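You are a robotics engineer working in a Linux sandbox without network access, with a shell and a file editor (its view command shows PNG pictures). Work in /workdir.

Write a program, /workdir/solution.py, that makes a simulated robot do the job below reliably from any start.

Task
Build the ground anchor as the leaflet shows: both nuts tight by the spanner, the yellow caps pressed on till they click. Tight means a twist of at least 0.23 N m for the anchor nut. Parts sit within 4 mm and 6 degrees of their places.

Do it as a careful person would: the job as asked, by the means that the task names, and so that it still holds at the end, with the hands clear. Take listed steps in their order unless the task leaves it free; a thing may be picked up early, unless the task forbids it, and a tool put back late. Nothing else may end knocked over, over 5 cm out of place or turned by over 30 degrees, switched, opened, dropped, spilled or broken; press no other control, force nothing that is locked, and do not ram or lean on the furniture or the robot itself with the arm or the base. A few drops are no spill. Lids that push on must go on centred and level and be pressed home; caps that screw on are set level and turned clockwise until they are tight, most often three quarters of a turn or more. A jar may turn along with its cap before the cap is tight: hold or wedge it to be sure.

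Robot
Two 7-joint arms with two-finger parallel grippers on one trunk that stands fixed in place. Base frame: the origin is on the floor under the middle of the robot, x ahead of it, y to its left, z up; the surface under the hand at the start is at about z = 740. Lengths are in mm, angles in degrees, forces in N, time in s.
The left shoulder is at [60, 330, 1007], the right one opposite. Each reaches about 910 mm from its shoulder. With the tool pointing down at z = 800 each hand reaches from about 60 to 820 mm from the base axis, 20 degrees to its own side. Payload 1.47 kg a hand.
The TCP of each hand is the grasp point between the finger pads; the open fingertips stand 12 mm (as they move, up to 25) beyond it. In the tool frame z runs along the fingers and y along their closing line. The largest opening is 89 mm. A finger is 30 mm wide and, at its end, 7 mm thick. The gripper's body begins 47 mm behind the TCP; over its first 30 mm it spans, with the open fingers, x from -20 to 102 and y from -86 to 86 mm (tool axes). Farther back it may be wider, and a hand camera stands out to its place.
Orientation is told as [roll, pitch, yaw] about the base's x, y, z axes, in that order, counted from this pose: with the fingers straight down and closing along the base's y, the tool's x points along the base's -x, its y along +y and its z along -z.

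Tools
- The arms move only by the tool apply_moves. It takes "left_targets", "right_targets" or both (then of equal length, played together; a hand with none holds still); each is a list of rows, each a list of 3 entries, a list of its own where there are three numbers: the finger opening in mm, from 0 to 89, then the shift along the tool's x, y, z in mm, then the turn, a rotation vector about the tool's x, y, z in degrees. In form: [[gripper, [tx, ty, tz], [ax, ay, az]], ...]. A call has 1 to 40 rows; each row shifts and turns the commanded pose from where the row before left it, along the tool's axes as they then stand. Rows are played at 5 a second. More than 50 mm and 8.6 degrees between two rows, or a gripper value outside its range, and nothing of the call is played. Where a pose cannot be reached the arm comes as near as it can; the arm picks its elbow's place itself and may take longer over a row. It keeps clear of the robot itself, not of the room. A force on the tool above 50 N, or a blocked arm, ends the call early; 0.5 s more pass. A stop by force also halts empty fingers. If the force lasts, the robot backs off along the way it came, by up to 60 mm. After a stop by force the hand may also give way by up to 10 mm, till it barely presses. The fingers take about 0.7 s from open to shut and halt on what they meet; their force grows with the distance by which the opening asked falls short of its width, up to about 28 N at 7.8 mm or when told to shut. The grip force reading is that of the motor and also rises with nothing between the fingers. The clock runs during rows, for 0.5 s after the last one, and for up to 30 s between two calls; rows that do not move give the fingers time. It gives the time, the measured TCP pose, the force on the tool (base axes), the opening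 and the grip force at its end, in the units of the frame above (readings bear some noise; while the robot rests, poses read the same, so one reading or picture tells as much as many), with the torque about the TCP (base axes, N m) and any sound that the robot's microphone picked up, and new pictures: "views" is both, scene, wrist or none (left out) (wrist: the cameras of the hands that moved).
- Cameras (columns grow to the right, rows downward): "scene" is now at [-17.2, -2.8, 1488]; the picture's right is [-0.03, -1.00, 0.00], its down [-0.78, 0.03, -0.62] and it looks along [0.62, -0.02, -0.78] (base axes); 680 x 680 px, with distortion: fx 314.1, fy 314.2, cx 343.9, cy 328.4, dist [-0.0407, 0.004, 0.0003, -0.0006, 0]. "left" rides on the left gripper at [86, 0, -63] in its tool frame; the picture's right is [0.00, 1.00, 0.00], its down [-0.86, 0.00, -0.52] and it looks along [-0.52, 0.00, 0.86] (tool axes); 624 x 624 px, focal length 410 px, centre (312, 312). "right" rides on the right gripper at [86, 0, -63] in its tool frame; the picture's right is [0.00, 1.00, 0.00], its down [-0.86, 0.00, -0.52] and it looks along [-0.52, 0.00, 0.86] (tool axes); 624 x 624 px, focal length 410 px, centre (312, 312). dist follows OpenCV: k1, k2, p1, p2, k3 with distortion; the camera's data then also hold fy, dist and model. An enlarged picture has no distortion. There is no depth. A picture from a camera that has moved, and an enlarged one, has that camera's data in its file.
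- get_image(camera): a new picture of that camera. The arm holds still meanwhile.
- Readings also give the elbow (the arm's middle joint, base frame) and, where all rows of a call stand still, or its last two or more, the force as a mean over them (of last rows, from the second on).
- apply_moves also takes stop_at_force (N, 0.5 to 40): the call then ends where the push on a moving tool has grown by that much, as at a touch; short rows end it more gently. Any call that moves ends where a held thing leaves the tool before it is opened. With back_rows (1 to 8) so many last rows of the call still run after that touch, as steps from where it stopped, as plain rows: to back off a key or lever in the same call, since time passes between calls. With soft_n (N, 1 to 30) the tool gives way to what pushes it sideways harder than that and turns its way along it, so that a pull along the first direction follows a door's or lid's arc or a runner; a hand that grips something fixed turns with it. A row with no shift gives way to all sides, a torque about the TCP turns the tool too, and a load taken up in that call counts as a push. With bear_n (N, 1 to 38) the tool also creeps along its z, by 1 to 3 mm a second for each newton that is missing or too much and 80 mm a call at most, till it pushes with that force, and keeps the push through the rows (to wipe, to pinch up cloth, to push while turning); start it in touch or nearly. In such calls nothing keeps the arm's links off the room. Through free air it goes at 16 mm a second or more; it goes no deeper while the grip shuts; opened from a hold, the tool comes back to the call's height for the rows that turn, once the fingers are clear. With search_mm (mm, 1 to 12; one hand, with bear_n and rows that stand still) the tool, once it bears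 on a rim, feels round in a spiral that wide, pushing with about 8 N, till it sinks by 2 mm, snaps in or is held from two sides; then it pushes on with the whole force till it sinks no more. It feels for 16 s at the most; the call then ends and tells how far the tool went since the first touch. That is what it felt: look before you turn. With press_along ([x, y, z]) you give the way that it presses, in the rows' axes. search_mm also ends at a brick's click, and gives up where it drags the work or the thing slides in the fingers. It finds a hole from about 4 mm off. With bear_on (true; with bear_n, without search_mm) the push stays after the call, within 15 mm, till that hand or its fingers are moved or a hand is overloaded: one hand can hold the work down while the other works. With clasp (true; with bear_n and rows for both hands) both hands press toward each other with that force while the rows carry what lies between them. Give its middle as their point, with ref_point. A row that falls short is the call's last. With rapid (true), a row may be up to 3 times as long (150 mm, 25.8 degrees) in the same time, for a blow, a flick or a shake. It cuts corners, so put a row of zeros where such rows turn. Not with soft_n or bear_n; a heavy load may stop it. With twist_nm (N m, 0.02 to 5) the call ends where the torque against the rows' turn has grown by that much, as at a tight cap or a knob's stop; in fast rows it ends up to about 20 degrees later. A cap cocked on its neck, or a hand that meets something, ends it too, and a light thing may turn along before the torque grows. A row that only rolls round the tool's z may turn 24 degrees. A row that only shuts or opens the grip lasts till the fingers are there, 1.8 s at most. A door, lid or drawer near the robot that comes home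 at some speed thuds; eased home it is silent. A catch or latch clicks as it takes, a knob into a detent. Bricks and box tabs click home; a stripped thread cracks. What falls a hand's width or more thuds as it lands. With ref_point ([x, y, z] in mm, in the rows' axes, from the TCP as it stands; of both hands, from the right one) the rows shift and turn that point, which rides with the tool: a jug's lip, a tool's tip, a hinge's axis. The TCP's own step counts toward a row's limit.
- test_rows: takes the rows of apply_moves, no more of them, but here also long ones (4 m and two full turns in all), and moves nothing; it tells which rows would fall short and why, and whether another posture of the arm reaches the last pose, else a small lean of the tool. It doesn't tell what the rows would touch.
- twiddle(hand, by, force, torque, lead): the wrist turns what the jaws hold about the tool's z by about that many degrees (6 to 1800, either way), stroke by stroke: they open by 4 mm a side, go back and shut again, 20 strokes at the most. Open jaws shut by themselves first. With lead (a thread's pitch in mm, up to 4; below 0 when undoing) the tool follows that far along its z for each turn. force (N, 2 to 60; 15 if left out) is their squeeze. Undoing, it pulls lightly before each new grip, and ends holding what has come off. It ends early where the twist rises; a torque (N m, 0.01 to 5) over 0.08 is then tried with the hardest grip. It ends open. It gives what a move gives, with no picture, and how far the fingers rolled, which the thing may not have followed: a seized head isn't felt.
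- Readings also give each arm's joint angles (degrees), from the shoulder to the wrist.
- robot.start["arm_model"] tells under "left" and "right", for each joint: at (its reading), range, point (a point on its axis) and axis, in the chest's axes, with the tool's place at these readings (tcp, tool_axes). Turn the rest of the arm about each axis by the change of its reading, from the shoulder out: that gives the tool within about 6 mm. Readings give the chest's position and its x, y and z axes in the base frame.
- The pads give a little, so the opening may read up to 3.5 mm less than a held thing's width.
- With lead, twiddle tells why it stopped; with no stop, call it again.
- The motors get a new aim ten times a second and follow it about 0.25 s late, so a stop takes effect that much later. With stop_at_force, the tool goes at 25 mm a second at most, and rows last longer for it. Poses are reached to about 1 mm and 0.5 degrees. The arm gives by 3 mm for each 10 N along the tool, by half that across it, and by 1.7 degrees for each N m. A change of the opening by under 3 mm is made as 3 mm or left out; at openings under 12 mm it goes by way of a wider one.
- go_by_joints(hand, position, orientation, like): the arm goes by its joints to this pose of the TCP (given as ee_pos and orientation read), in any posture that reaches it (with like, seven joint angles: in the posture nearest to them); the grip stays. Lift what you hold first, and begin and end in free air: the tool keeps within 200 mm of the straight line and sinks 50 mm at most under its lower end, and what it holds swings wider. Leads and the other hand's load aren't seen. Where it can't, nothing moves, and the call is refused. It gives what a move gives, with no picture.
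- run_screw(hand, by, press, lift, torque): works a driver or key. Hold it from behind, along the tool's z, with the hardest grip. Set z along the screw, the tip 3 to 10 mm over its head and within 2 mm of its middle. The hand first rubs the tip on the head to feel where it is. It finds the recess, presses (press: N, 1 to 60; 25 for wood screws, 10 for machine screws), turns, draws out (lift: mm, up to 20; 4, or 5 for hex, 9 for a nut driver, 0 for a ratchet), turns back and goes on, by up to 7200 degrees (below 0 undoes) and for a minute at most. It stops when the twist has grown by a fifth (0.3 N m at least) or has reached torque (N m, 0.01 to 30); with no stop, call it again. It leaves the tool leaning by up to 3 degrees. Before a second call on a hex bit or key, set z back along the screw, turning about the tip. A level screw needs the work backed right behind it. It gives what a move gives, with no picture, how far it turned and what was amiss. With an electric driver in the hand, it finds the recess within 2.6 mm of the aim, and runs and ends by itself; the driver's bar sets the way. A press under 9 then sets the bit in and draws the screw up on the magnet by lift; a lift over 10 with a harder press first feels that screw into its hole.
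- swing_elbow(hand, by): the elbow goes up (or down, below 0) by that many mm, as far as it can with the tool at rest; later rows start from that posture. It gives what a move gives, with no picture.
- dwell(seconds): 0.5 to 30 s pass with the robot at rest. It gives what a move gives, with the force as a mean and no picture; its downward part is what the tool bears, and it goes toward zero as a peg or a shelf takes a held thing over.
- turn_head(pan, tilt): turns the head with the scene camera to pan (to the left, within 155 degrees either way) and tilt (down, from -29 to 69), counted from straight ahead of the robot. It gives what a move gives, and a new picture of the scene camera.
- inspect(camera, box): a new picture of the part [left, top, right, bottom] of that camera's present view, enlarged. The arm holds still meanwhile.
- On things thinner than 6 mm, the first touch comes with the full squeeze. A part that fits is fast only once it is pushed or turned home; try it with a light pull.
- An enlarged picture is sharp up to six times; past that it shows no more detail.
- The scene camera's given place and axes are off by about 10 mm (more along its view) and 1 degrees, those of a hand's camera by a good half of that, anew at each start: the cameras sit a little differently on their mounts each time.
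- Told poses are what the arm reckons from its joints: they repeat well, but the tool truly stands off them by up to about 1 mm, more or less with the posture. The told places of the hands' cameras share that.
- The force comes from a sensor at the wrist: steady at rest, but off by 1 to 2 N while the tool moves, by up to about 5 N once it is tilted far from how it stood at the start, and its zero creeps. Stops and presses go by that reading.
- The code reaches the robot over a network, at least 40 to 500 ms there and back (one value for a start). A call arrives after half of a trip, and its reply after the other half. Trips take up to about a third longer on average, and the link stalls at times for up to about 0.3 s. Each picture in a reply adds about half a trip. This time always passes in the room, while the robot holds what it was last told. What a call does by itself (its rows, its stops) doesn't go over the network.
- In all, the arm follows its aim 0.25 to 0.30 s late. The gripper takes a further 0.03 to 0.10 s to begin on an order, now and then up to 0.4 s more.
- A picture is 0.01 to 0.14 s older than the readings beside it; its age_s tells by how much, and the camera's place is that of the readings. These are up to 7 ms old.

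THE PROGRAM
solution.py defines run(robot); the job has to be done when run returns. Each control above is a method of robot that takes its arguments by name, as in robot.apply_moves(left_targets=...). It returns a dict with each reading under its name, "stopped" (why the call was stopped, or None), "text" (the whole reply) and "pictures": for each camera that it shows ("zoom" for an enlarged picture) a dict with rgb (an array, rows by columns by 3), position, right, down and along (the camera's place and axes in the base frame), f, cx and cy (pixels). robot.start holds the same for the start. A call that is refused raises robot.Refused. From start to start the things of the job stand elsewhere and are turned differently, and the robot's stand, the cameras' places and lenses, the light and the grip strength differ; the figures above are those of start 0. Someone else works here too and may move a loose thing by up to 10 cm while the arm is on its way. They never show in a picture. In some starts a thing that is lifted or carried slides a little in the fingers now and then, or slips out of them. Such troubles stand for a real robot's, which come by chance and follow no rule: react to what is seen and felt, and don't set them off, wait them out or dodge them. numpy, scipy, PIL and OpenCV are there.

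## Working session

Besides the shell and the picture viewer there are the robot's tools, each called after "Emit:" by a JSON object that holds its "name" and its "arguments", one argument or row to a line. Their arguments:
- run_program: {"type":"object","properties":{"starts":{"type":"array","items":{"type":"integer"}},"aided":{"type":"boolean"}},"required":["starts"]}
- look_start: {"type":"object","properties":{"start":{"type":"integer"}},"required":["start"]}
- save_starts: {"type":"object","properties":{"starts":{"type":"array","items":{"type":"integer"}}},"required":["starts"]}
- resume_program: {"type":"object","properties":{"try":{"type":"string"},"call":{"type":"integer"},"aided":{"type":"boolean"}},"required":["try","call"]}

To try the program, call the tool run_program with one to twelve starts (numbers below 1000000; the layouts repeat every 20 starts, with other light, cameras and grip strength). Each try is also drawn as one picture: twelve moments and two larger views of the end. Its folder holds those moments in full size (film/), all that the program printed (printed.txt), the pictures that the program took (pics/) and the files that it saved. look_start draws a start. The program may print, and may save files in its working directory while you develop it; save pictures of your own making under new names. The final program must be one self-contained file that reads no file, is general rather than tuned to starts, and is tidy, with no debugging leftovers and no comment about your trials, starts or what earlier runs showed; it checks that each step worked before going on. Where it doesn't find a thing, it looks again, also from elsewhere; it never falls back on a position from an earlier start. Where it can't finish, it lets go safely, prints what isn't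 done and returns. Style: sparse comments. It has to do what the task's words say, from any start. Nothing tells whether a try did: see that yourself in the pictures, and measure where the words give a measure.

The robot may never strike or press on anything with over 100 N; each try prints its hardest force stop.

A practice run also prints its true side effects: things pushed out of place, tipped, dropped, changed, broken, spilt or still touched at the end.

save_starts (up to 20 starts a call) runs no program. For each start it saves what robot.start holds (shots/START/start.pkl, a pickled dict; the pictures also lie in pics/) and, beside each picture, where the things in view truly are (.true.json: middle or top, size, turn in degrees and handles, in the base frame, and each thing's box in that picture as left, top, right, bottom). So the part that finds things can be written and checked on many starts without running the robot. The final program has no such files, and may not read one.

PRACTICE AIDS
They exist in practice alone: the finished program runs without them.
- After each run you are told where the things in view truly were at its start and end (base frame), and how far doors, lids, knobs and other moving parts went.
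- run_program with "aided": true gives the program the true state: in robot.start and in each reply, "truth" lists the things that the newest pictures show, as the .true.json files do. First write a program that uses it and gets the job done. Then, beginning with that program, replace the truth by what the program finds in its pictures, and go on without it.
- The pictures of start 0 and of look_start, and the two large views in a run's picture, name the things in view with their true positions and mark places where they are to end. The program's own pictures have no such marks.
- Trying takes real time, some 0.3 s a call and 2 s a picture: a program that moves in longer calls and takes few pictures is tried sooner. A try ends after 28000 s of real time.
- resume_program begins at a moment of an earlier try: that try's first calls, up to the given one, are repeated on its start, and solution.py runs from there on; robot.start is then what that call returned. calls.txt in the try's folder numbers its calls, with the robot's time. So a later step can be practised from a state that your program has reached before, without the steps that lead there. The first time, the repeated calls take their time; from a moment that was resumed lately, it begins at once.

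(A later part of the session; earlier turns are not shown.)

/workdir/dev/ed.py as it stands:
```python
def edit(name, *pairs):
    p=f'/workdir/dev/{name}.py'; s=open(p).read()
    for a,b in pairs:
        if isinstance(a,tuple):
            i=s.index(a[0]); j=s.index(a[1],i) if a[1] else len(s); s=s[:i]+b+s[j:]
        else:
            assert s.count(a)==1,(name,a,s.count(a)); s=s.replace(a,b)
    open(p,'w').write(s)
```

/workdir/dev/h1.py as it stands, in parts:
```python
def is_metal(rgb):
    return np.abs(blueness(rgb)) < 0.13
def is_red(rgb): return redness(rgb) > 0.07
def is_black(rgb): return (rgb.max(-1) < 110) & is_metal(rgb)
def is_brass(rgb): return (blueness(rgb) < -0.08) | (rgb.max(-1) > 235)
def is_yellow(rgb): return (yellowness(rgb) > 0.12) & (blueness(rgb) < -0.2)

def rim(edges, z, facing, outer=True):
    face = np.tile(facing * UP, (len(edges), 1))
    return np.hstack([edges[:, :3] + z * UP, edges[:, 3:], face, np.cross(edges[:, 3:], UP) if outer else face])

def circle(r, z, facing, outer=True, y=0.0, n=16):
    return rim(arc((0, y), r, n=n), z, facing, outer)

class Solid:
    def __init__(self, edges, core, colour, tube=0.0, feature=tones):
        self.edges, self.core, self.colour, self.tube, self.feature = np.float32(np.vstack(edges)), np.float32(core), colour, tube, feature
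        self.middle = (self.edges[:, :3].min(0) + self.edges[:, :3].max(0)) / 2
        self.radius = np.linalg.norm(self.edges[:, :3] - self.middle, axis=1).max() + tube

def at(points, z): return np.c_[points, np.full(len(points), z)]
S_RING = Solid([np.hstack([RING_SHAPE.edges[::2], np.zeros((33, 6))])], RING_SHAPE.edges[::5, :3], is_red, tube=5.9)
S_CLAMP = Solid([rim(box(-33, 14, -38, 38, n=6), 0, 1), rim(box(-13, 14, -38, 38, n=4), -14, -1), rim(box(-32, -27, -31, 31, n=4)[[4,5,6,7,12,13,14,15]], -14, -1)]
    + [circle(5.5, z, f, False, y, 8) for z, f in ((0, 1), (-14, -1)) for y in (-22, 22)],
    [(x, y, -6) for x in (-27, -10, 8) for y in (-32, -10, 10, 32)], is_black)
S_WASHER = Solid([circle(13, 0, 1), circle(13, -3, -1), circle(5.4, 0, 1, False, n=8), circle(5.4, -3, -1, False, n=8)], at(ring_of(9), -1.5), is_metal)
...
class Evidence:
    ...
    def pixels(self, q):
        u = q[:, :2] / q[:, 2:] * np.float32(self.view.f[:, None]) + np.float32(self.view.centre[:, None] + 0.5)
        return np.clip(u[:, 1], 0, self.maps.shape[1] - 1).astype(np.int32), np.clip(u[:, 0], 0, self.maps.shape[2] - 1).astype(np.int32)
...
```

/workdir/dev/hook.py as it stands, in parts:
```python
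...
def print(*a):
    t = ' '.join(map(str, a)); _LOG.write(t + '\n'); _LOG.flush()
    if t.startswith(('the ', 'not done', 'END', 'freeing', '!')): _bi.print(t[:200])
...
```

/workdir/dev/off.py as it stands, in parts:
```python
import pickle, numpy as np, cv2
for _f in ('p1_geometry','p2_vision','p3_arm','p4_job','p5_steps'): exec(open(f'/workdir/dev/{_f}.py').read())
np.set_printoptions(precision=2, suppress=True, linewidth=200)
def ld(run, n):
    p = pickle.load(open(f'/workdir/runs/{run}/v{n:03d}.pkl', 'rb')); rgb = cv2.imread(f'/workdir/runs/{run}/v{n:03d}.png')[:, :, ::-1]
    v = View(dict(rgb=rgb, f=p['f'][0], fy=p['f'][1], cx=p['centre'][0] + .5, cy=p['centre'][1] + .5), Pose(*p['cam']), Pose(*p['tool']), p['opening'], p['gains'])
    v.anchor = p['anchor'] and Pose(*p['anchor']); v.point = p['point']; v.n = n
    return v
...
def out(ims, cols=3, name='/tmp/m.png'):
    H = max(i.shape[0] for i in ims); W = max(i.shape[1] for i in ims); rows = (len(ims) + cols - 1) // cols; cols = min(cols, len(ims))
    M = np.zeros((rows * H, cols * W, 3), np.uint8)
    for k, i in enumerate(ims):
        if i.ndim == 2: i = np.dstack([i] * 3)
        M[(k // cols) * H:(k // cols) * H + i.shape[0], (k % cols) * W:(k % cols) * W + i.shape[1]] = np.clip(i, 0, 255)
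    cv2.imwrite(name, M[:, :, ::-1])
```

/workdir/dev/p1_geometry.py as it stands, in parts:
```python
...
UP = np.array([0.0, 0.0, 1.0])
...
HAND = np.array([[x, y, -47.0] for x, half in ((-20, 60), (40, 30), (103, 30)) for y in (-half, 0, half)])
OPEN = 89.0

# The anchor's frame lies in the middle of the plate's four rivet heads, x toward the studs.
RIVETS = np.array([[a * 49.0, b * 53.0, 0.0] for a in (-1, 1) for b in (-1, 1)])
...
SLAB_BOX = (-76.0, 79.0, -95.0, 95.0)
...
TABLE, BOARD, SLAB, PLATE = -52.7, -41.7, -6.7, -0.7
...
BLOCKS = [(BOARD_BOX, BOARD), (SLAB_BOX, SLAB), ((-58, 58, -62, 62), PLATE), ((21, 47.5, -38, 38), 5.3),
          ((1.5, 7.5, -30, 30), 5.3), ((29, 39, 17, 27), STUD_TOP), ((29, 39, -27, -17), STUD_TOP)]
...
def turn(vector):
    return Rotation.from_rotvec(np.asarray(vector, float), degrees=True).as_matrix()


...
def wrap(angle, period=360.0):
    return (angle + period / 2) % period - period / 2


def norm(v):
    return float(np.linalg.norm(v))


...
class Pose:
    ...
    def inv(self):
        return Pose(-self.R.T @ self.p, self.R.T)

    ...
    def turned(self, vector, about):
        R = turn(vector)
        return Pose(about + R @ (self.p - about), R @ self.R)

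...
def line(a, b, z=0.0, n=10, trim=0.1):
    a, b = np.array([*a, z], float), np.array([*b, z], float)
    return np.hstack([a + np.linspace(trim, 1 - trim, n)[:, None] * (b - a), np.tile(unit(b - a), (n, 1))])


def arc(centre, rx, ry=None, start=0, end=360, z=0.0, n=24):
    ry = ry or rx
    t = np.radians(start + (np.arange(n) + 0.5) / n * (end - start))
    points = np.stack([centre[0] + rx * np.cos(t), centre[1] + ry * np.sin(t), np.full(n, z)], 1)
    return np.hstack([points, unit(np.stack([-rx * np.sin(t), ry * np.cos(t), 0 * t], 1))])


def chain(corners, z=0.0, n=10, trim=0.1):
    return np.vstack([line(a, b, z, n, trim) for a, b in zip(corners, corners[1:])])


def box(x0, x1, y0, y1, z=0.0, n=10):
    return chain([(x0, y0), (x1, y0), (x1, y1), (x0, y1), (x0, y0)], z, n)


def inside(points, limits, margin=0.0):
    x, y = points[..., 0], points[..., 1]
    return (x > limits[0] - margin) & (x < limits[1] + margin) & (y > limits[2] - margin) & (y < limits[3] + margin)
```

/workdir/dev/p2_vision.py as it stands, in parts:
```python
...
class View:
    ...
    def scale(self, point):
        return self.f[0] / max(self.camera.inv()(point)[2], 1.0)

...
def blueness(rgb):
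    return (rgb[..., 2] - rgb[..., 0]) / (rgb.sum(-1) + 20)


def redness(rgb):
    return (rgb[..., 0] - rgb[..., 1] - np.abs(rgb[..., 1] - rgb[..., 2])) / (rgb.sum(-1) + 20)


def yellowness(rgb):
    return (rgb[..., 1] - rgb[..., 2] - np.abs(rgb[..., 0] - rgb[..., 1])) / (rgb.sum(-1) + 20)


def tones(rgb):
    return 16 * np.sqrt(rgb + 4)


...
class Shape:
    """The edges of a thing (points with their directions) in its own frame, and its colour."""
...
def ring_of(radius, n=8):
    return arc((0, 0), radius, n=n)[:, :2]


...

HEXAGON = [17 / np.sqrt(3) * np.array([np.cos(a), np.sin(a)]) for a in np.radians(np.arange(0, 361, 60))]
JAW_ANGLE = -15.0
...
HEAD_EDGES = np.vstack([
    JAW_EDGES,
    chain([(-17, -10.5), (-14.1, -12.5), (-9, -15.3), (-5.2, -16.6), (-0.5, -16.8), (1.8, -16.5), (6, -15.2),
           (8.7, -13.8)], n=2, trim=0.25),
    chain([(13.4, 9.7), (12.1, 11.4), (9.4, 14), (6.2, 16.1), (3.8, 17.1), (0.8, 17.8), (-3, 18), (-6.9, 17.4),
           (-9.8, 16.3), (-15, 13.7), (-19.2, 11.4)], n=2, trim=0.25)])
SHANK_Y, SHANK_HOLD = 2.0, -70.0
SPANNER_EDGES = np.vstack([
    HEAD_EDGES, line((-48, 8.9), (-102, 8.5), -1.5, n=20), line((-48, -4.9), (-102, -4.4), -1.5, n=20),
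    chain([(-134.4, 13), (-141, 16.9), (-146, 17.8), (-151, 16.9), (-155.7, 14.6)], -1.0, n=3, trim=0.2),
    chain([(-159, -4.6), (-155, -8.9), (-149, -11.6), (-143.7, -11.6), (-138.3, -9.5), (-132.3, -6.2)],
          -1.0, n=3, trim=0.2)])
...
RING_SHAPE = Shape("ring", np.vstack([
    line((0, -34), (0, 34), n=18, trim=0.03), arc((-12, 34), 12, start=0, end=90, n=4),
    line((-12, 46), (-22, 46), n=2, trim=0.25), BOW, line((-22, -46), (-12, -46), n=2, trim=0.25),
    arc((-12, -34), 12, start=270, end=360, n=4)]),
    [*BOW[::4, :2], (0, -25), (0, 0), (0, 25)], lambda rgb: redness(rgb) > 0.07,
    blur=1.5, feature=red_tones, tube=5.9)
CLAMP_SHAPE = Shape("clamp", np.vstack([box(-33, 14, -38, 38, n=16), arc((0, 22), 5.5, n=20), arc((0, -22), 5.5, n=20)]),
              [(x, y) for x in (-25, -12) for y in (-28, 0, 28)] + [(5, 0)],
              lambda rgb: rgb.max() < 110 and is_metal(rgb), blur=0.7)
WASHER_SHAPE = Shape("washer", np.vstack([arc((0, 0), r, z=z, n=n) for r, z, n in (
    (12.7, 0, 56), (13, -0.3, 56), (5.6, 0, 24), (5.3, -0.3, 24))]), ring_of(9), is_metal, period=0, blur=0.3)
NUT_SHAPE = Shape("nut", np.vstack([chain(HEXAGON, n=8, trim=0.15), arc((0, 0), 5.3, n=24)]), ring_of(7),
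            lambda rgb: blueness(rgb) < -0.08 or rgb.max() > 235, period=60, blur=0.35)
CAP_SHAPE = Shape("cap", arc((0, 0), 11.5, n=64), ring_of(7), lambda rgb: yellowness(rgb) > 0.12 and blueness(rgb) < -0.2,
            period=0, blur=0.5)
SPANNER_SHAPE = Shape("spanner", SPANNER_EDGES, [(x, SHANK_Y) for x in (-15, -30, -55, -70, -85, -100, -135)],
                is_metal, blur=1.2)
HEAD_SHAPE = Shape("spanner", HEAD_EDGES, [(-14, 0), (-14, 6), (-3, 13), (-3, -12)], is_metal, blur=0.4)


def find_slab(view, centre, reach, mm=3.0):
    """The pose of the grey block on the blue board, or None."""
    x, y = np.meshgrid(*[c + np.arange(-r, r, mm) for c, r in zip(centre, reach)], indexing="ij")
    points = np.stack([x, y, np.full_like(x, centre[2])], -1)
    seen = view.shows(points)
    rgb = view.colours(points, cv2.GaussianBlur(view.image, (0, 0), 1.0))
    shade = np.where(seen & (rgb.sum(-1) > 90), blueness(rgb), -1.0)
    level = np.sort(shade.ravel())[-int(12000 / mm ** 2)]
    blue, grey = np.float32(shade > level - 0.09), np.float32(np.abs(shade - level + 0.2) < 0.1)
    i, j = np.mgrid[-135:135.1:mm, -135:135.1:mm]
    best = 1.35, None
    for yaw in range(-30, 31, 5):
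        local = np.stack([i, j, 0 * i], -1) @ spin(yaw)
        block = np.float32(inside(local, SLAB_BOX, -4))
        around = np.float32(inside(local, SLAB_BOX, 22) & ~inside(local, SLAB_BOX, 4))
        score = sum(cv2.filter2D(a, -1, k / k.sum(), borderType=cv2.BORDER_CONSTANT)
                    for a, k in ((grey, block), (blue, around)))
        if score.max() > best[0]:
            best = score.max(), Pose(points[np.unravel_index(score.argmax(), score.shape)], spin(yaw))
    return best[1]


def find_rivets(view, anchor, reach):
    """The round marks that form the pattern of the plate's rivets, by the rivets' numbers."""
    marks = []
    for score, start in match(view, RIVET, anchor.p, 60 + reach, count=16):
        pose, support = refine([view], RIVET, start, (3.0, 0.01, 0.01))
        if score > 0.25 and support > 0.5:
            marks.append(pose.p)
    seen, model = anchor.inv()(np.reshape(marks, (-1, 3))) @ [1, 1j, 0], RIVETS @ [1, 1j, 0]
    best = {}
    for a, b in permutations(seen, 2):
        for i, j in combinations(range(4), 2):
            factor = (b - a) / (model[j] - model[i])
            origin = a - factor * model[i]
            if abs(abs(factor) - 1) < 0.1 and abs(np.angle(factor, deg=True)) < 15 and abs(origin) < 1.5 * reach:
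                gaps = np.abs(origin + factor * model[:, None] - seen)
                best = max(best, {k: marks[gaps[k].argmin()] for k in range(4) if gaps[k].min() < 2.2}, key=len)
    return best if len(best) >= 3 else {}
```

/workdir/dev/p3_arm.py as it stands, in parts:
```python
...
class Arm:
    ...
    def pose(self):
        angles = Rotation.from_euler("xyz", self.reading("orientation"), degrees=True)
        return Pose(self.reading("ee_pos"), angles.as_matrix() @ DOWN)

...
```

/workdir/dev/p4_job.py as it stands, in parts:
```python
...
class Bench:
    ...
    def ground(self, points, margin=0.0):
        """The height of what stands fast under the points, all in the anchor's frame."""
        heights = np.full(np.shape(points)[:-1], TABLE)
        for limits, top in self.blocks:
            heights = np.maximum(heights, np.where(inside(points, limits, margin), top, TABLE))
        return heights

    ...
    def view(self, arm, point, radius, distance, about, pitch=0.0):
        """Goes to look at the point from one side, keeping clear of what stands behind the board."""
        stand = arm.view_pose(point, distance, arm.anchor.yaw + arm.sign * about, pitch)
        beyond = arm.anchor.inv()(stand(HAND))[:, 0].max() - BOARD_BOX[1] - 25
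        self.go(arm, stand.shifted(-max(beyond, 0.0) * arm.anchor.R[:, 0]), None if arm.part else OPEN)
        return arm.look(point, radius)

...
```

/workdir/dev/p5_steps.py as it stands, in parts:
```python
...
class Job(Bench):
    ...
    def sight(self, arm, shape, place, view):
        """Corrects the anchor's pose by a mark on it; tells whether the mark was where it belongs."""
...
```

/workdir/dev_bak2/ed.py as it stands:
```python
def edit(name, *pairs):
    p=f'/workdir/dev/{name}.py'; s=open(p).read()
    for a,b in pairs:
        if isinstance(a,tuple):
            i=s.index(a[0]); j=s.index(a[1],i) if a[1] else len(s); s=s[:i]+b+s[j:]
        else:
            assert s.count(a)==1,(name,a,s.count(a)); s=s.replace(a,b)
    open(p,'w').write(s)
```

View /tmp/m.png

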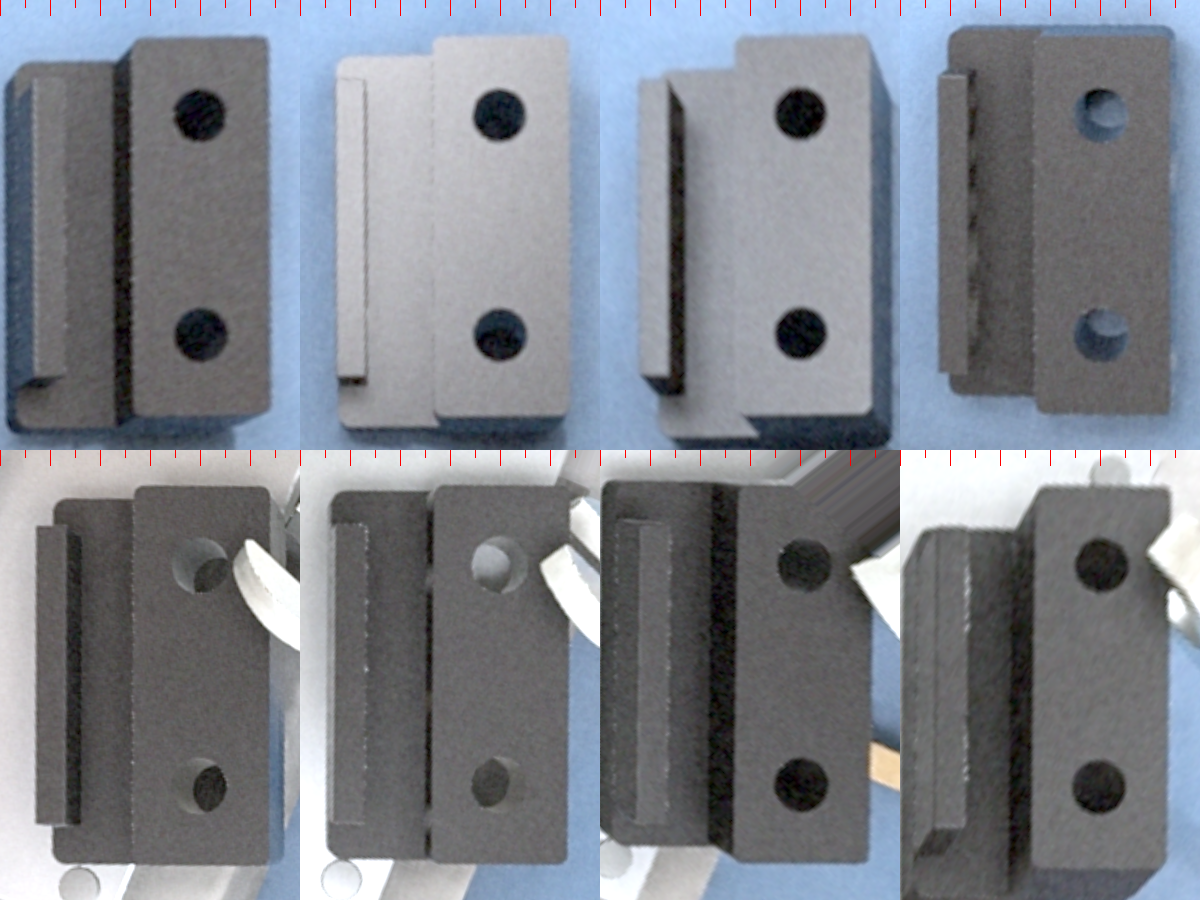

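```bash
cd /workdir; cat > /tmp/e.py <<'E'
exec(open('dev/ed.py').read())
edit('p1_geometry',
("OPEN = 89.0\n", "OPEN = 89.0\nRANDOM = np.random.default_rng(0)\n"),
("""& (y > limits[2] - margin) & (y < limits[3] + margin)
""", '''& (y > limits[2] - margin) & (y < limits[3] + margin)


class Ground:
    """The height of what stands fast, in the anchor's frame, on a millimetre grid."""

    def __init__(self):
        self.heights = np.full((1201, 1201), TABLE, np.float32)
        self.add(BLOCKS)

    def add(self, blocks):
        for limits, top in blocks:
            x0, x1, y0, y1 = np.round(np.add(limits, 600)).astype(int)
            cells = self.heights[x0:x1 + 1, y0:y1 + 1]
            np.maximum(cells, top, out=cells)

    def under(self, points):
        cell = np.clip(points[..., :2] + 600.5, 0, 1200).astype(int)
        return self.heights[cell[..., 0], cell[..., 1]]

    def clearance(self, points):
        return (points[..., 2] - self.under(points)).min(-1)
'''))
edit('p2_vision',
(("def is_metal", "HEXAGON ="), '''def is_metal(rgb):
    return np.abs(blueness(rgb)) < 0.13


def is_blue(rgb):
    return blueness(rgb) > 0.08


def is_red(rgb):
    return redness(rgb) > 0.07


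def is_black(rgb):
    return (rgb.max(-1) < 110) & is_metal(rgb)


def is_brass(rgb):
    return (blueness(rgb) < -0.08) | (rgb.max(-1) > 235)


def is_yellow(rgb):
    return (yellowness(rgb) > 0.12) & (blueness(rgb) < -0.2)


'''),
("""(0, 25)], lambda rgb: redness(rgb) > 0.07,
    blur""", "(0, 25)], is_red, blur"),
(('CLAMP_SHAPE = ', 'def find_slab'), '''CLAMP_SHAPE = Shape("clamp", np.vstack([box(-33, 14, -38, 38, n=16), arc((0, 22), 5.5, n=20), arc((0, -22), 5.5, n=20)]),
                    [(x, y) for x in (-25, -12) for y in (-28, 0, 28)] + [(5, 0)], is_black, blur=0.7)
WASHER_SHAPE = Shape("washer", np.vstack([arc((0, 0), r, z=z, n=n) for r, z, n in (
    (12.7, 0, 56), (13, -0.3, 56), (5.6, 0, 24), (5.3, -0.3, 24))]), ring_of(9), is_metal, period=0, blur=0.3)
NUT_SHAPE = Shape("nut", np.vstack([chain(HEXAGON, n=8, trim=0.15), arc((0, 0), 5.3, n=24)]), ring_of(7), is_brass,
                  period=60, blur=0.35)
CAP_SHAPE = Shape("cap", arc((0, 0), 11.5, n=64), ring_of(7), is_yellow, period=0, blur=0.5)
SPANNER_SHAPE = Shape("spanner", SPANNER_EDGES, [(x, SHANK_Y) for x in (-15, -30, -55, -70, -85, -100, -135)],
                      is_metal, blur=1.2)
HEAD_SHAPE = Shape("spanner", HEAD_EDGES, [(-14, 0), (-14, 6), (-3, 13), (-3, -12)], is_metal, blur=0.4)


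'''),
("    return best if len(best) >= 3 else {}\n", '''    return best if len(best) >= 3 else {}


# ---------------------------------------------------------------- things that lie any way up

def rim(edges, z, facing, outer=True):
    """Edges at height z with the normals of the faces that meet there; they show where either face does."""
    face = np.tile(facing * UP, (len(edges), 1))
    return np.hstack([edges[:, :3] + z * UP, edges[:, 3:], face, np.cross(edges[:, 3:], UP) if outer else face])


def both_rims(edges, thickness, outer=True):
    return np.vstack([rim(edges, 0, 1, outer), rim(edges * [1, 1, -1, 1, 1, 1], -thickness, -1, outer)])


class Solid:
    """A shape with its edges on all sides. body and core are counted from its middle."""

    def __init__(self, shape, *rims):
        edges = np.float32(np.vstack(rims))
        self.colour, self.tube = shape.colour, shape.tube
        self.middle = (edges[:, :3].min(0) + edges[:, :3].max(0)) / 2
        self.body, self.along, self.normals = edges[:, :3] - self.middle, edges[:, 3:6], (edges[:, 6:9], edges[:, 9:])
        self.core = np.float32((shape.patches - self.middle) * [1, 1, 0])
        self.radius = np.linalg.norm(self.body, axis=1).max() + self.tube

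    def points(self, pose):
        return pose(self.body + self.middle)


RING_SOLID = Solid(RING_SHAPE, rim(RING_SHAPE.edges[::2], 0, 0, outer=False))
CLAMP_SOLID = Solid(
    CLAMP_SHAPE, rim(box(-33, 14, -38, 38, n=6), 0, 1),
    both_rims(np.vstack([arc((0, y), 5.5, n=8) for y in (-22, 22)]), 14, outer=False),
    rim(np.vstack([line((-33, -38), (-13, -38), n=3), line((-13, 38), (-33, 38), n=3)]), -6.5, -1),
    rim(chain([(-13, -38), (14, -38), (14, 38), (-13, 38)], n=4), -14, -1),
    rim(line((-32.7, 30), (-32.7, -30), n=4), -14, -1),
    rim(np.vstack([line((x, -30), (x, 30), n=4) for x in (-26.5, -13.3)]), -14, -1, outer=False))
WASHER_SOLID = Solid(WASHER_SHAPE, both_rims(arc((0, 0), 13, n=16), 3), both_rims(arc((0, 0), 5.4, n=8), 3, False))
NUT_SOLID = Solid(NUT_SHAPE, both_rims(chain(HEXAGON, n=3, trim=0.2), 8), both_rims(arc((0, 0), 5.2, n=8), 8, False))
CAP_SOLID = Solid(CAP_SHAPE, rim(arc((0, 0), 11.5, n=16), 0, 1), rim(arc((0, 0), 13, n=16), -15, -1),
                  rim(arc((0, 0), 10.3, n=16), -15, -1, outer=False))
SPANNER_SOLID = Solid(SPANNER_SHAPE, both_rims(SPANNER_EDGES[::2], 7, outer=False))


class Evidence:
    """How well one view bears out poses of a solid, which are given in the anchor's frame."""

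    DIRECTIONS = 12

    def __init__(self, view, solid, anchor, centre):
        self.view, self.solid, self.maps = view, solid, None
        self.camera, self.scale = anchor.inv() @ view.camera, view.scale(anchor(centre))
        image = cv2.GaussianBlur(tones(view.image), (0, 0), max(1.0, 0.35 * self.scale))
        gx, gy = (cv2.Sobel(image, cv2.CV_32F, *order, scale=4) for order in ((1, 0), (0, 1)))
        slope = np.sqrt(((gx + 1j * gy) ** 2).mean(-1))
        floor = max(24.0, 3.0 * np.median(np.abs(slope)))
        edges = cv2.Canny(np.int16(slope.real), np.int16(slope.imag), floor, 2 * floor, L2gradient=True) > 0
        self.gaps = []
        for angle in np.arange(self.DIRECTIONS) * 180 / self.DIRECTIONS:
            alike = edges & (np.abs(wrap(np.angle(slope, deg=True) + 90 - angle, 180)) < 15)
            self.gaps.append(cv2.distanceTransform(np.uint8(~alike), cv2.DIST_L2, 5) / self.scale)
        self.colour = np.float32(solid.colour(cv2.GaussianBlur(view.image, (0, 0), 1.0)))

    def focus(self, blur):
        size = int(5 * blur * self.scale) | 1
        near = [np.exp(-(gap / blur) ** 2) for gap in self.gaps]
        self.maps = np.stack([each - 0.7 * cv2.blur(each, (size, size)) for each in near]
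                             + [cv2.GaussianBlur(self.colour, (0, 0), 0.5 * blur * self.scale)])

    def sample(self, layer, q):
        """The maps' values at points in the camera's frame, and which of these the slab leaves in sight."""
        u, v = (q[:, k] / q[:, 2] * float(self.view.f[k]) + float(self.view.centre[k] + 0.5) for k in (0, 1))
        rows, columns = self.maps.shape[1:]
        ray = np.swapaxes(np.float32(self.camera.R) @ q, 1, 2)
        share = float(SLAB - self.camera.p[2]) / ray[..., 2:]
        hidden = (share[..., 0] < 0.99) & inside(share * ray[..., :2] + np.float32(self.camera.p[:2]), SLAB_BOX)
        seen = (u > 0) & (u < columns) & (v > 0) & (v < rows) & ~hidden
        return self.maps[layer, (v * seen).astype(int), (u * seen).astype(int)], seen

    def __call__(self, p, R):
        """For each pose: the agreement and number of the edge points in sight, then the same for its colour."""
        solid = self.solid
        R, p = np.float32(self.camera.R.T @ R), np.float32(self.camera.inv()(p))[..., None]
        q, along = R @ solid.body.T + p, R @ solid.along.T
        facing = np.minimum(*(((R @ normals.T) * q).sum(1) for normals in solid.normals)) <= 0
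        tangent = along[:, :2] * q[:, 2:] - q[:, :2] * along[:, 2:]
        layer = np.round(np.arctan2(tangent[:, 1], tangent[:, 0]) * (self.DIRECTIONS / np.pi)).astype(int)
        if solid.tube:
            side = np.cross(along, q, axis=1)
            side *= solid.tube / np.linalg.norm(side, axis=1, keepdims=True)
            q, layer, facing = np.dstack([q + side, q - side]), np.tile(layer, 2), True
        edge, seen = self.sample(layer % self.DIRECTIONS, q)
        colour, lit = self.sample(-1, R @ solid.core.T + p)
        return [values.sum(1) for values in (edge * (seen & facing), seen & facing, colour * lit, lit)]


def search(views, solid, anchor, ground, centre, reach, count):
    """Scatters poses on the ground round centre and breeds those that fit the views best, ever more sharply.

    Gives the best few as (score, pose), all in the anchor's frame.
    """
    evidence = [Evidence(view, solid, anchor, centre) for view in views]

    def clearance(p, R):
        return ground.clearance(solid.body[::2] @ np.swapaxes(R, 1, 2) + p[:, None]) - solid.tube

    def score(p, R):
        edge, seen, colour, lit = np.sum([each(p, R) for each in evidence], 0)
        fit = edge / (seen + 0.5 * len(solid.body)) + 0.5 * np.minimum(colour / (lit + 2), 0.75)
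        return fit + 0.02 * np.minimum(clearance(p, R) + 3, 0)

    def batched(function):
        return np.concatenate([function(p[i:i + 2000], R[i:i + 2000]) for i in range(0, len(p), 2000)])

    lean = RANDOM.normal(size=(count, 3)) * RANDOM.choice([20, 90], (count, 1)) * [1, 1, 0]
    R = turn(lean) @ turn(RANDOM.uniform(0, 360, (count, 1)) * UP)
    p = centre + RANDOM.uniform(-reach, reach, (count, 3)) * [1, 1, 0]
    p[:, 2] += RANDOM.uniform(-2, 6, count) - batched(clearance)
    lever = np.sqrt((solid.body ** 2).sum(1).mean() - (solid.body ** 2).mean(0))
    blurs = np.geomspace(np.clip(solid.radius / 7, 3.5, 9), 0.9, 12)
    for blur, keep in zip(blurs, np.geomspace(count / 30, 60, 12).astype(int)):
        for each in evidence:
            each.focus(blur)
        for _ in range(2):
            scores = batched(score)
            order = np.argsort(-scores)
            niche = np.round(np.c_[3 * p / solid.radius, 2 * R[:, :, 0] * (solid.radius > 30), 1.2 * R[:, :, 2]])
            best = order[np.sort(np.unique(niche[order], axis=0, return_index=True)[1])[:keep]]
            parents = scores[best], p[best], R[best]
            brood = int(np.clip(6000 / len(best), 6, 40))
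            p, R = np.repeat(p[best], brood, 0), np.repeat(R[best], brood, 0)
            child = (np.arange(len(p)) % brood)[:, None]
            step = blur * RANDOM.uniform(0.1, 1, child.shape) * (child > 0)
            flip = 180 * np.eye(3)[RANDOM.integers(3, size=len(p))] * (child == 1)
            p = p + 0.6 * step * RANDOM.normal(size=p.shape)
            R = R @ turn(np.degrees(0.5 * step / lever) * RANDOM.normal(size=p.shape)) @ turn(flip)
    found = []
    for value, p, R in zip(*parents):
        if all(norm(p - other(solid.middle)) > 0.7 * solid.radius for _, other in found):
            found.append((value, Pose(p - R @ solid.middle, R)))
    return found[:4]
'''))
E
python3 /tmp/e.py; cat > dev/hs.py <<'E'
import sys, time
exec(open('/workdir/dev/off.py').read())
CASES = []
for s, n in ((21, 17), (22, 17), (24, 17), (29, 17), (32, 17), (20, 20), (25, 20), (26, 20), (39, 20), (35, 22)):
    CASES += [('spanner', s, n + 4), ('clamp', s, n)] + ([('ring', s, n)] if n == 17 else [])
for s in (28, 36): CASES += [(k, s, 44) for k in ('washer', 'nut', 'cap')]
SOL = dict(ring=RING_SOLID, clamp=CLAMP_SOLID, washer=WASHER_SOLID, nut=NUT_SOLID, cap=CAP_SOLID, spanner=SPANNER_SOLID)
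G = Ground()
def sov(v, anchor, solid, pose, S=320, r=None):
    P = anchor @ pose; c = P(solid.middle); u = v.pixels(c); h = (r or solid.radius + 12) * v.scale(c); k = S / (2 * h)
    M = np.array([[k, 0, -(u[0] - h) * k], [0, k, -(u[1] - h) * k]])
    im = cv2.warpAffine(np.clip(255 * (v.image / 255) ** .6, 0, 255).astype(np.uint8), M, (S, S), flags=cv2.INTER_CUBIC)
    e = P.inv()(v.camera.p) - solid.body - solid.middle
    vis = np.maximum(*((e * n).sum(1) for n in solid.normals)) >= 0
    for q in v.pixels(solid.points(P)[vis]): cv2.circle(im, tuple(np.round((M @ [*q, 1]) * 8).astype(int).tolist()), 14, (0, 255, 0), -1, cv2.LINE_AA, 3)
    return im
def case(name, s, n, reach=125, count=60000):
    V = [ld(s if isinstance(s, str) else f'025_start{s}', n + i) for i in range(4)]; A = V[0].anchor; t = time.time()
    f = search(V, SOL[name], A, G, A.inv()(V[0].point), reach, count)
    print(name, s, 't%.0f' % (time.time() - t), ' ; '.join('%.2f %s tilt %.0f' % (sc, p(SOL[name].middle).round(), p.tilt) for sc, p in f[:4]), flush=True)
    return V, A, f
if __name__ == '__main__':
    ims = []
    for name, s, n in CASES:
        if name in sys.argv[1:]:
            V, A, f = case(name, s, n)
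            for sc, p in f[:3 if SOL[name].radius < 30 else 1]: ims += [sov(V[i], A, SOL[name], p) for i in (1, 3)]
    out(ims, 6, '/tmp/m_%s.png' % sys.argv[1])
E
export OMP_NUM_THREADS=1; (python3 dev/hs.py spanner ring > /tmp/a.txt 2>&1 &  python3 dev/hs.py clamp washer nut cap > /tmp/b.txt 2>&1; wait); cat /tmp/a.txt /tmp/b.txt
```

```text
spanner 21 t9 0.80 [-100.  -14.  -14.] tilt 21 ; 0.57 [ 19. -92.   7.] tilt 83 ; 0.56 [52. 16. 17.] tilt 141
ring 21 t7 0.85 [ 26. 120. -16.] tilt 36
spanner 22 t9 0.79 [-94.  -8. -10.] tilt 29 ; 0.60 [-199.  106.   -3.] tilt 138 ; 0.60 [34. 48. 28.] tilt 120 ; 0.59 [ 46. -65.   8.] tilt 94
ring 22 t7 0.80 [-17.  -2.   6.] tilt 180 ; 0.58 [ 12. -19.  41.] tilt 93
spanner 24 t9 0.81 [-95.  -3. -10.] tilt 19 ; 0.59 [ 42. -60.   7.] tilt 92 ; 0.57 [ 14. -72.  83.] tilt 95 ; 0.55 [-47. -60.   8.] tilt 88
ring 24 t7 0.86 [ 11. 131. -16.] tilt 26
spanner 29 t9 0.69 [-140.  -17.  -15.] tilt 47 ; 0.62 [ 30. -65.  14.] tilt 86 ; 0.54 [-73.  22.   9.] tilt 92 ; 0.53 [-8. 15. 67.] tilt 122
ring 29 t7 0.88 [19. 67. 17.] tilt 29
spanner 32 t9 0.75 [-60.  12.  15.] tilt 5 ; 0.61 [ 43. -64.   6.] tilt 94 ; 0.55 [52.  3. 14.] tilt 40 ; 0.55 [-47. -60.   4.] tilt 88
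ring 32 t7 0.82 [ 3. 74.  4.] tilt 170
spanner 20 t9 0.81 [-115.  -18.  -17.] tilt 18 ; 0.62 [ 40. -65.  13.] tilt 85 ; 0.59 [28. 57. 11.] tilt 121
spanner 25 t9 0.81 [-87.  19.  -8.] tilt 24 ; 0.60 [ 34. -72.  73.] tilt 95 ; 0.58 [ 46. -60.   6.] tilt 92 ; 0.57 [54. 10. 11.] tilt 39
spanner 26 t9 0.81 [-83.  20.  -7.] tilt 24 ; 0.59 [14. 81.  8.] tilt 126 ; 0.59 [ 52. -70.  67.] tilt 94 ; 0.59 [-201.   82.   -6.] tilt 138
spanner 39 t9 0.78 [-86.  -0.  -2.] tilt 26 ; 0.58 [35. 55. 14.] tilt 121 ; 0.56 [ 51. -61.  19.] tilt 92 ; 0.55 [-37. -67.  14.] tilt 86
spanner 35 t9 0.75 [-74.   7.   4.] tilt 31 ; 0.61 [ 46. -71.  75.] tilt 94 ; 0.57 [ 36. -64.   9.] tilt 92 ; 0.56 [42. 65. 30.] tilt 126
clamp 21 t7 0.68 [ 6. 18. 12.] tilt 179 ; 0.54 [18. 48. 28.] tilt 77 ; 0.52 [ 63. -23.  18.] tilt 72 ; 0.51 [ 16. -25.  13.] tilt 4
clamp 22 t7 0.83 [-16. 110. -10.] tilt 44 ; 0.54 [-15.  96.  18.] tilt 71
clamp 24 t7 0.78 [19. 15. 25.] tilt 68 ; 0.55 [ 63. -33.  22.] tilt 75 ; 0.53 [14. -0. 52.] tilt 83
clamp 29 t7 0.80 [-51.   6.   7.] tilt 180 ; 0.52 [-49.  19.  40.] tilt 50
clamp 32 t7 0.70 [-30.  -1.   9.] tilt 5 ; 0.54 [ -7. -36.   7.] tilt 6 ; 0.52 [-23.  -7.  48.] tilt 66
clamp 20 t7 0.56 [-10.  79.  16.] tilt 70 ; 0.55 [-26. 101.   1.] tilt 109
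clamp 25 t7 0.80 [-25. 156. -35.] tilt 179 ; 0.51 [-22. 137.  -2.] tilt 57
clamp 26 t7 0.81 [-35. 119. -35.] tilt 1 ; 0.55 [-37. 121.  -1.] tilt 63
clamp 39 t7 0.84 [ 7. 80.  7.] tilt 21
clamp 35 t7 0.69 [ 6. 35. 19.] tilt 2 ; 0.57 [-131.    2.    9.] tilt 90
washer 28 t5 0.86 [  55. -149.  -41.] tilt 179 ; 0.78 [109.   8. -42.] tilt 1 ; 0.61 [ 25. -40.  17.] tilt 85 ; 0.61 [ 25. -60.  15.] tilt 78
nut 28 t6 0.87 [ 46. -85.  -2.] tilt 179 ; 0.82 [  12. -109.  -39.] tilt 178 ; 0.68 [  69. -166.  -38.] tilt 1
cap 28 t5 0.80 [  25. -152.  -33.] tilt 178 ; 0.80 [   4. -179.  -29.] tilt 123
washer 36 t5 0.84 [  50. -119.  -40.] tilt 1 ; 0.78 [118.  24. -40.] tilt 2 ; 0.65 [57. 28.  9.] tilt 79 ; 0.64 [-11. -63.   8.] tilt 85
nut 36 t6 0.85 [  10. -157.  -34.] tilt 27 ; 0.85 [28. -4. 23.] tilt 4 ; 0.69 [  69. -165.  -37.] tilt 4
cap 36 t6 0.79 [ -16. -114.  -34.] tilt 3 ; 0.63 [ -15. -106.  -23.] tilt 80
```

```bash
cd /workdir; cat > /tmp/c.py <<'E'
exec(open('dev/hs.py').read().split("if __name__")[0])
S=CLAMP_SOLID; ims=[]
def parts(V,A,P):
    ev=[Evidence(v,S,A,A.inv()(V[0].point)) for v in V]
    for e in ev: e.focus(0.9)
    r=np.array([e(P(S.middle)[None],P.R[None]) for e in ev])[...,0]
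    print(ps(P), 'clear %.1f'%G.clearance(S.points(P)), r.T.round(1).tolist()); return ev
V,A,f=case('clamp',21,17); P=f[0][1]; ev=parts(V,A,P)
Q=P@Pose().turned([180,0,0],S.middle); parts(V,A,Q)
ims+=[sov(v,A,S,Q,400) for v in V]
import copy
for v,e in zip(V,ev):
    w=copy.copy(v); w.image=np.dstack([255.*(np.min(e.gaps,0)==0)]*2+[200*e.colour]); ims.append(sov(w,A,S,P,400))
for k in range(3): V,A,f=case('clamp',20,20)
P=f[0][1]; ev=parts(V,A,P)
for v,e in zip(V,ev):
    w=copy.copy(v); w.image=np.dstack([255.*(np.min(e.gaps,0)==0)]*2+[200*e.colour]); ims.append(sov(w,A,S,P,400))
out(ims,4)
E
OMP_NUM_THREADS=1 python3 /tmp/c.py
```

```text
clamp 21 t7 0.68 [ 6. 18. 12.] tilt 179 ; 0.54 [18. 48. 28.] tilt 77 ; 0.52 [ 63. -23.  18.] tilt 72 ; 0.51 [ 16. -25.  13.] tilt 4
[15.14 19.96 4.79 | -0.3 0.4 y-165.8] clear -28.6 [[17.3, 16.2, 21.4, 23.7], [52.0, 46.0, 58.0, 58.0], [7.0, 7.0, 6.0, 7.0], [7.0, 7.0, 7.0, 7.0]]
[15.25 20.03 18.79 | -0.3 0.4 y14.2] clear -14.6 [[19.2, 19.4, 25.0, 28.9], [44.0, 40.0, 51.0, 51.0], [7.0, 7.0, 6.0, 7.0], [7.0, 7.0, 7.0, 7.0]]
clamp 20 t7 0.72 [-18. 102.  -4.] tilt 73 ; 0.54 [-6. 89. 31.] tilt 71
clamp 20 t7 0.70 [-18. 102.  -3.] tilt 73 ; 0.56 [-8. 80. 15.] tilt 70
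clamp 20 t7 0.72 [-18. 102.  -4.] tilt 73 ; 0.56 [-9. 80. 15.] tilt 70
[-9.06 108.85 -0.46 | -72.6 -1.7 y-5.6] clear -0.3 [[17.9, 20.7, 15.5, 29.8], [49.0, 51.0, 52.0, 51.0], [4.8, 7.0, 7.0, 7.0], [7.0, 7.0, 7.0, 7.0]]
```

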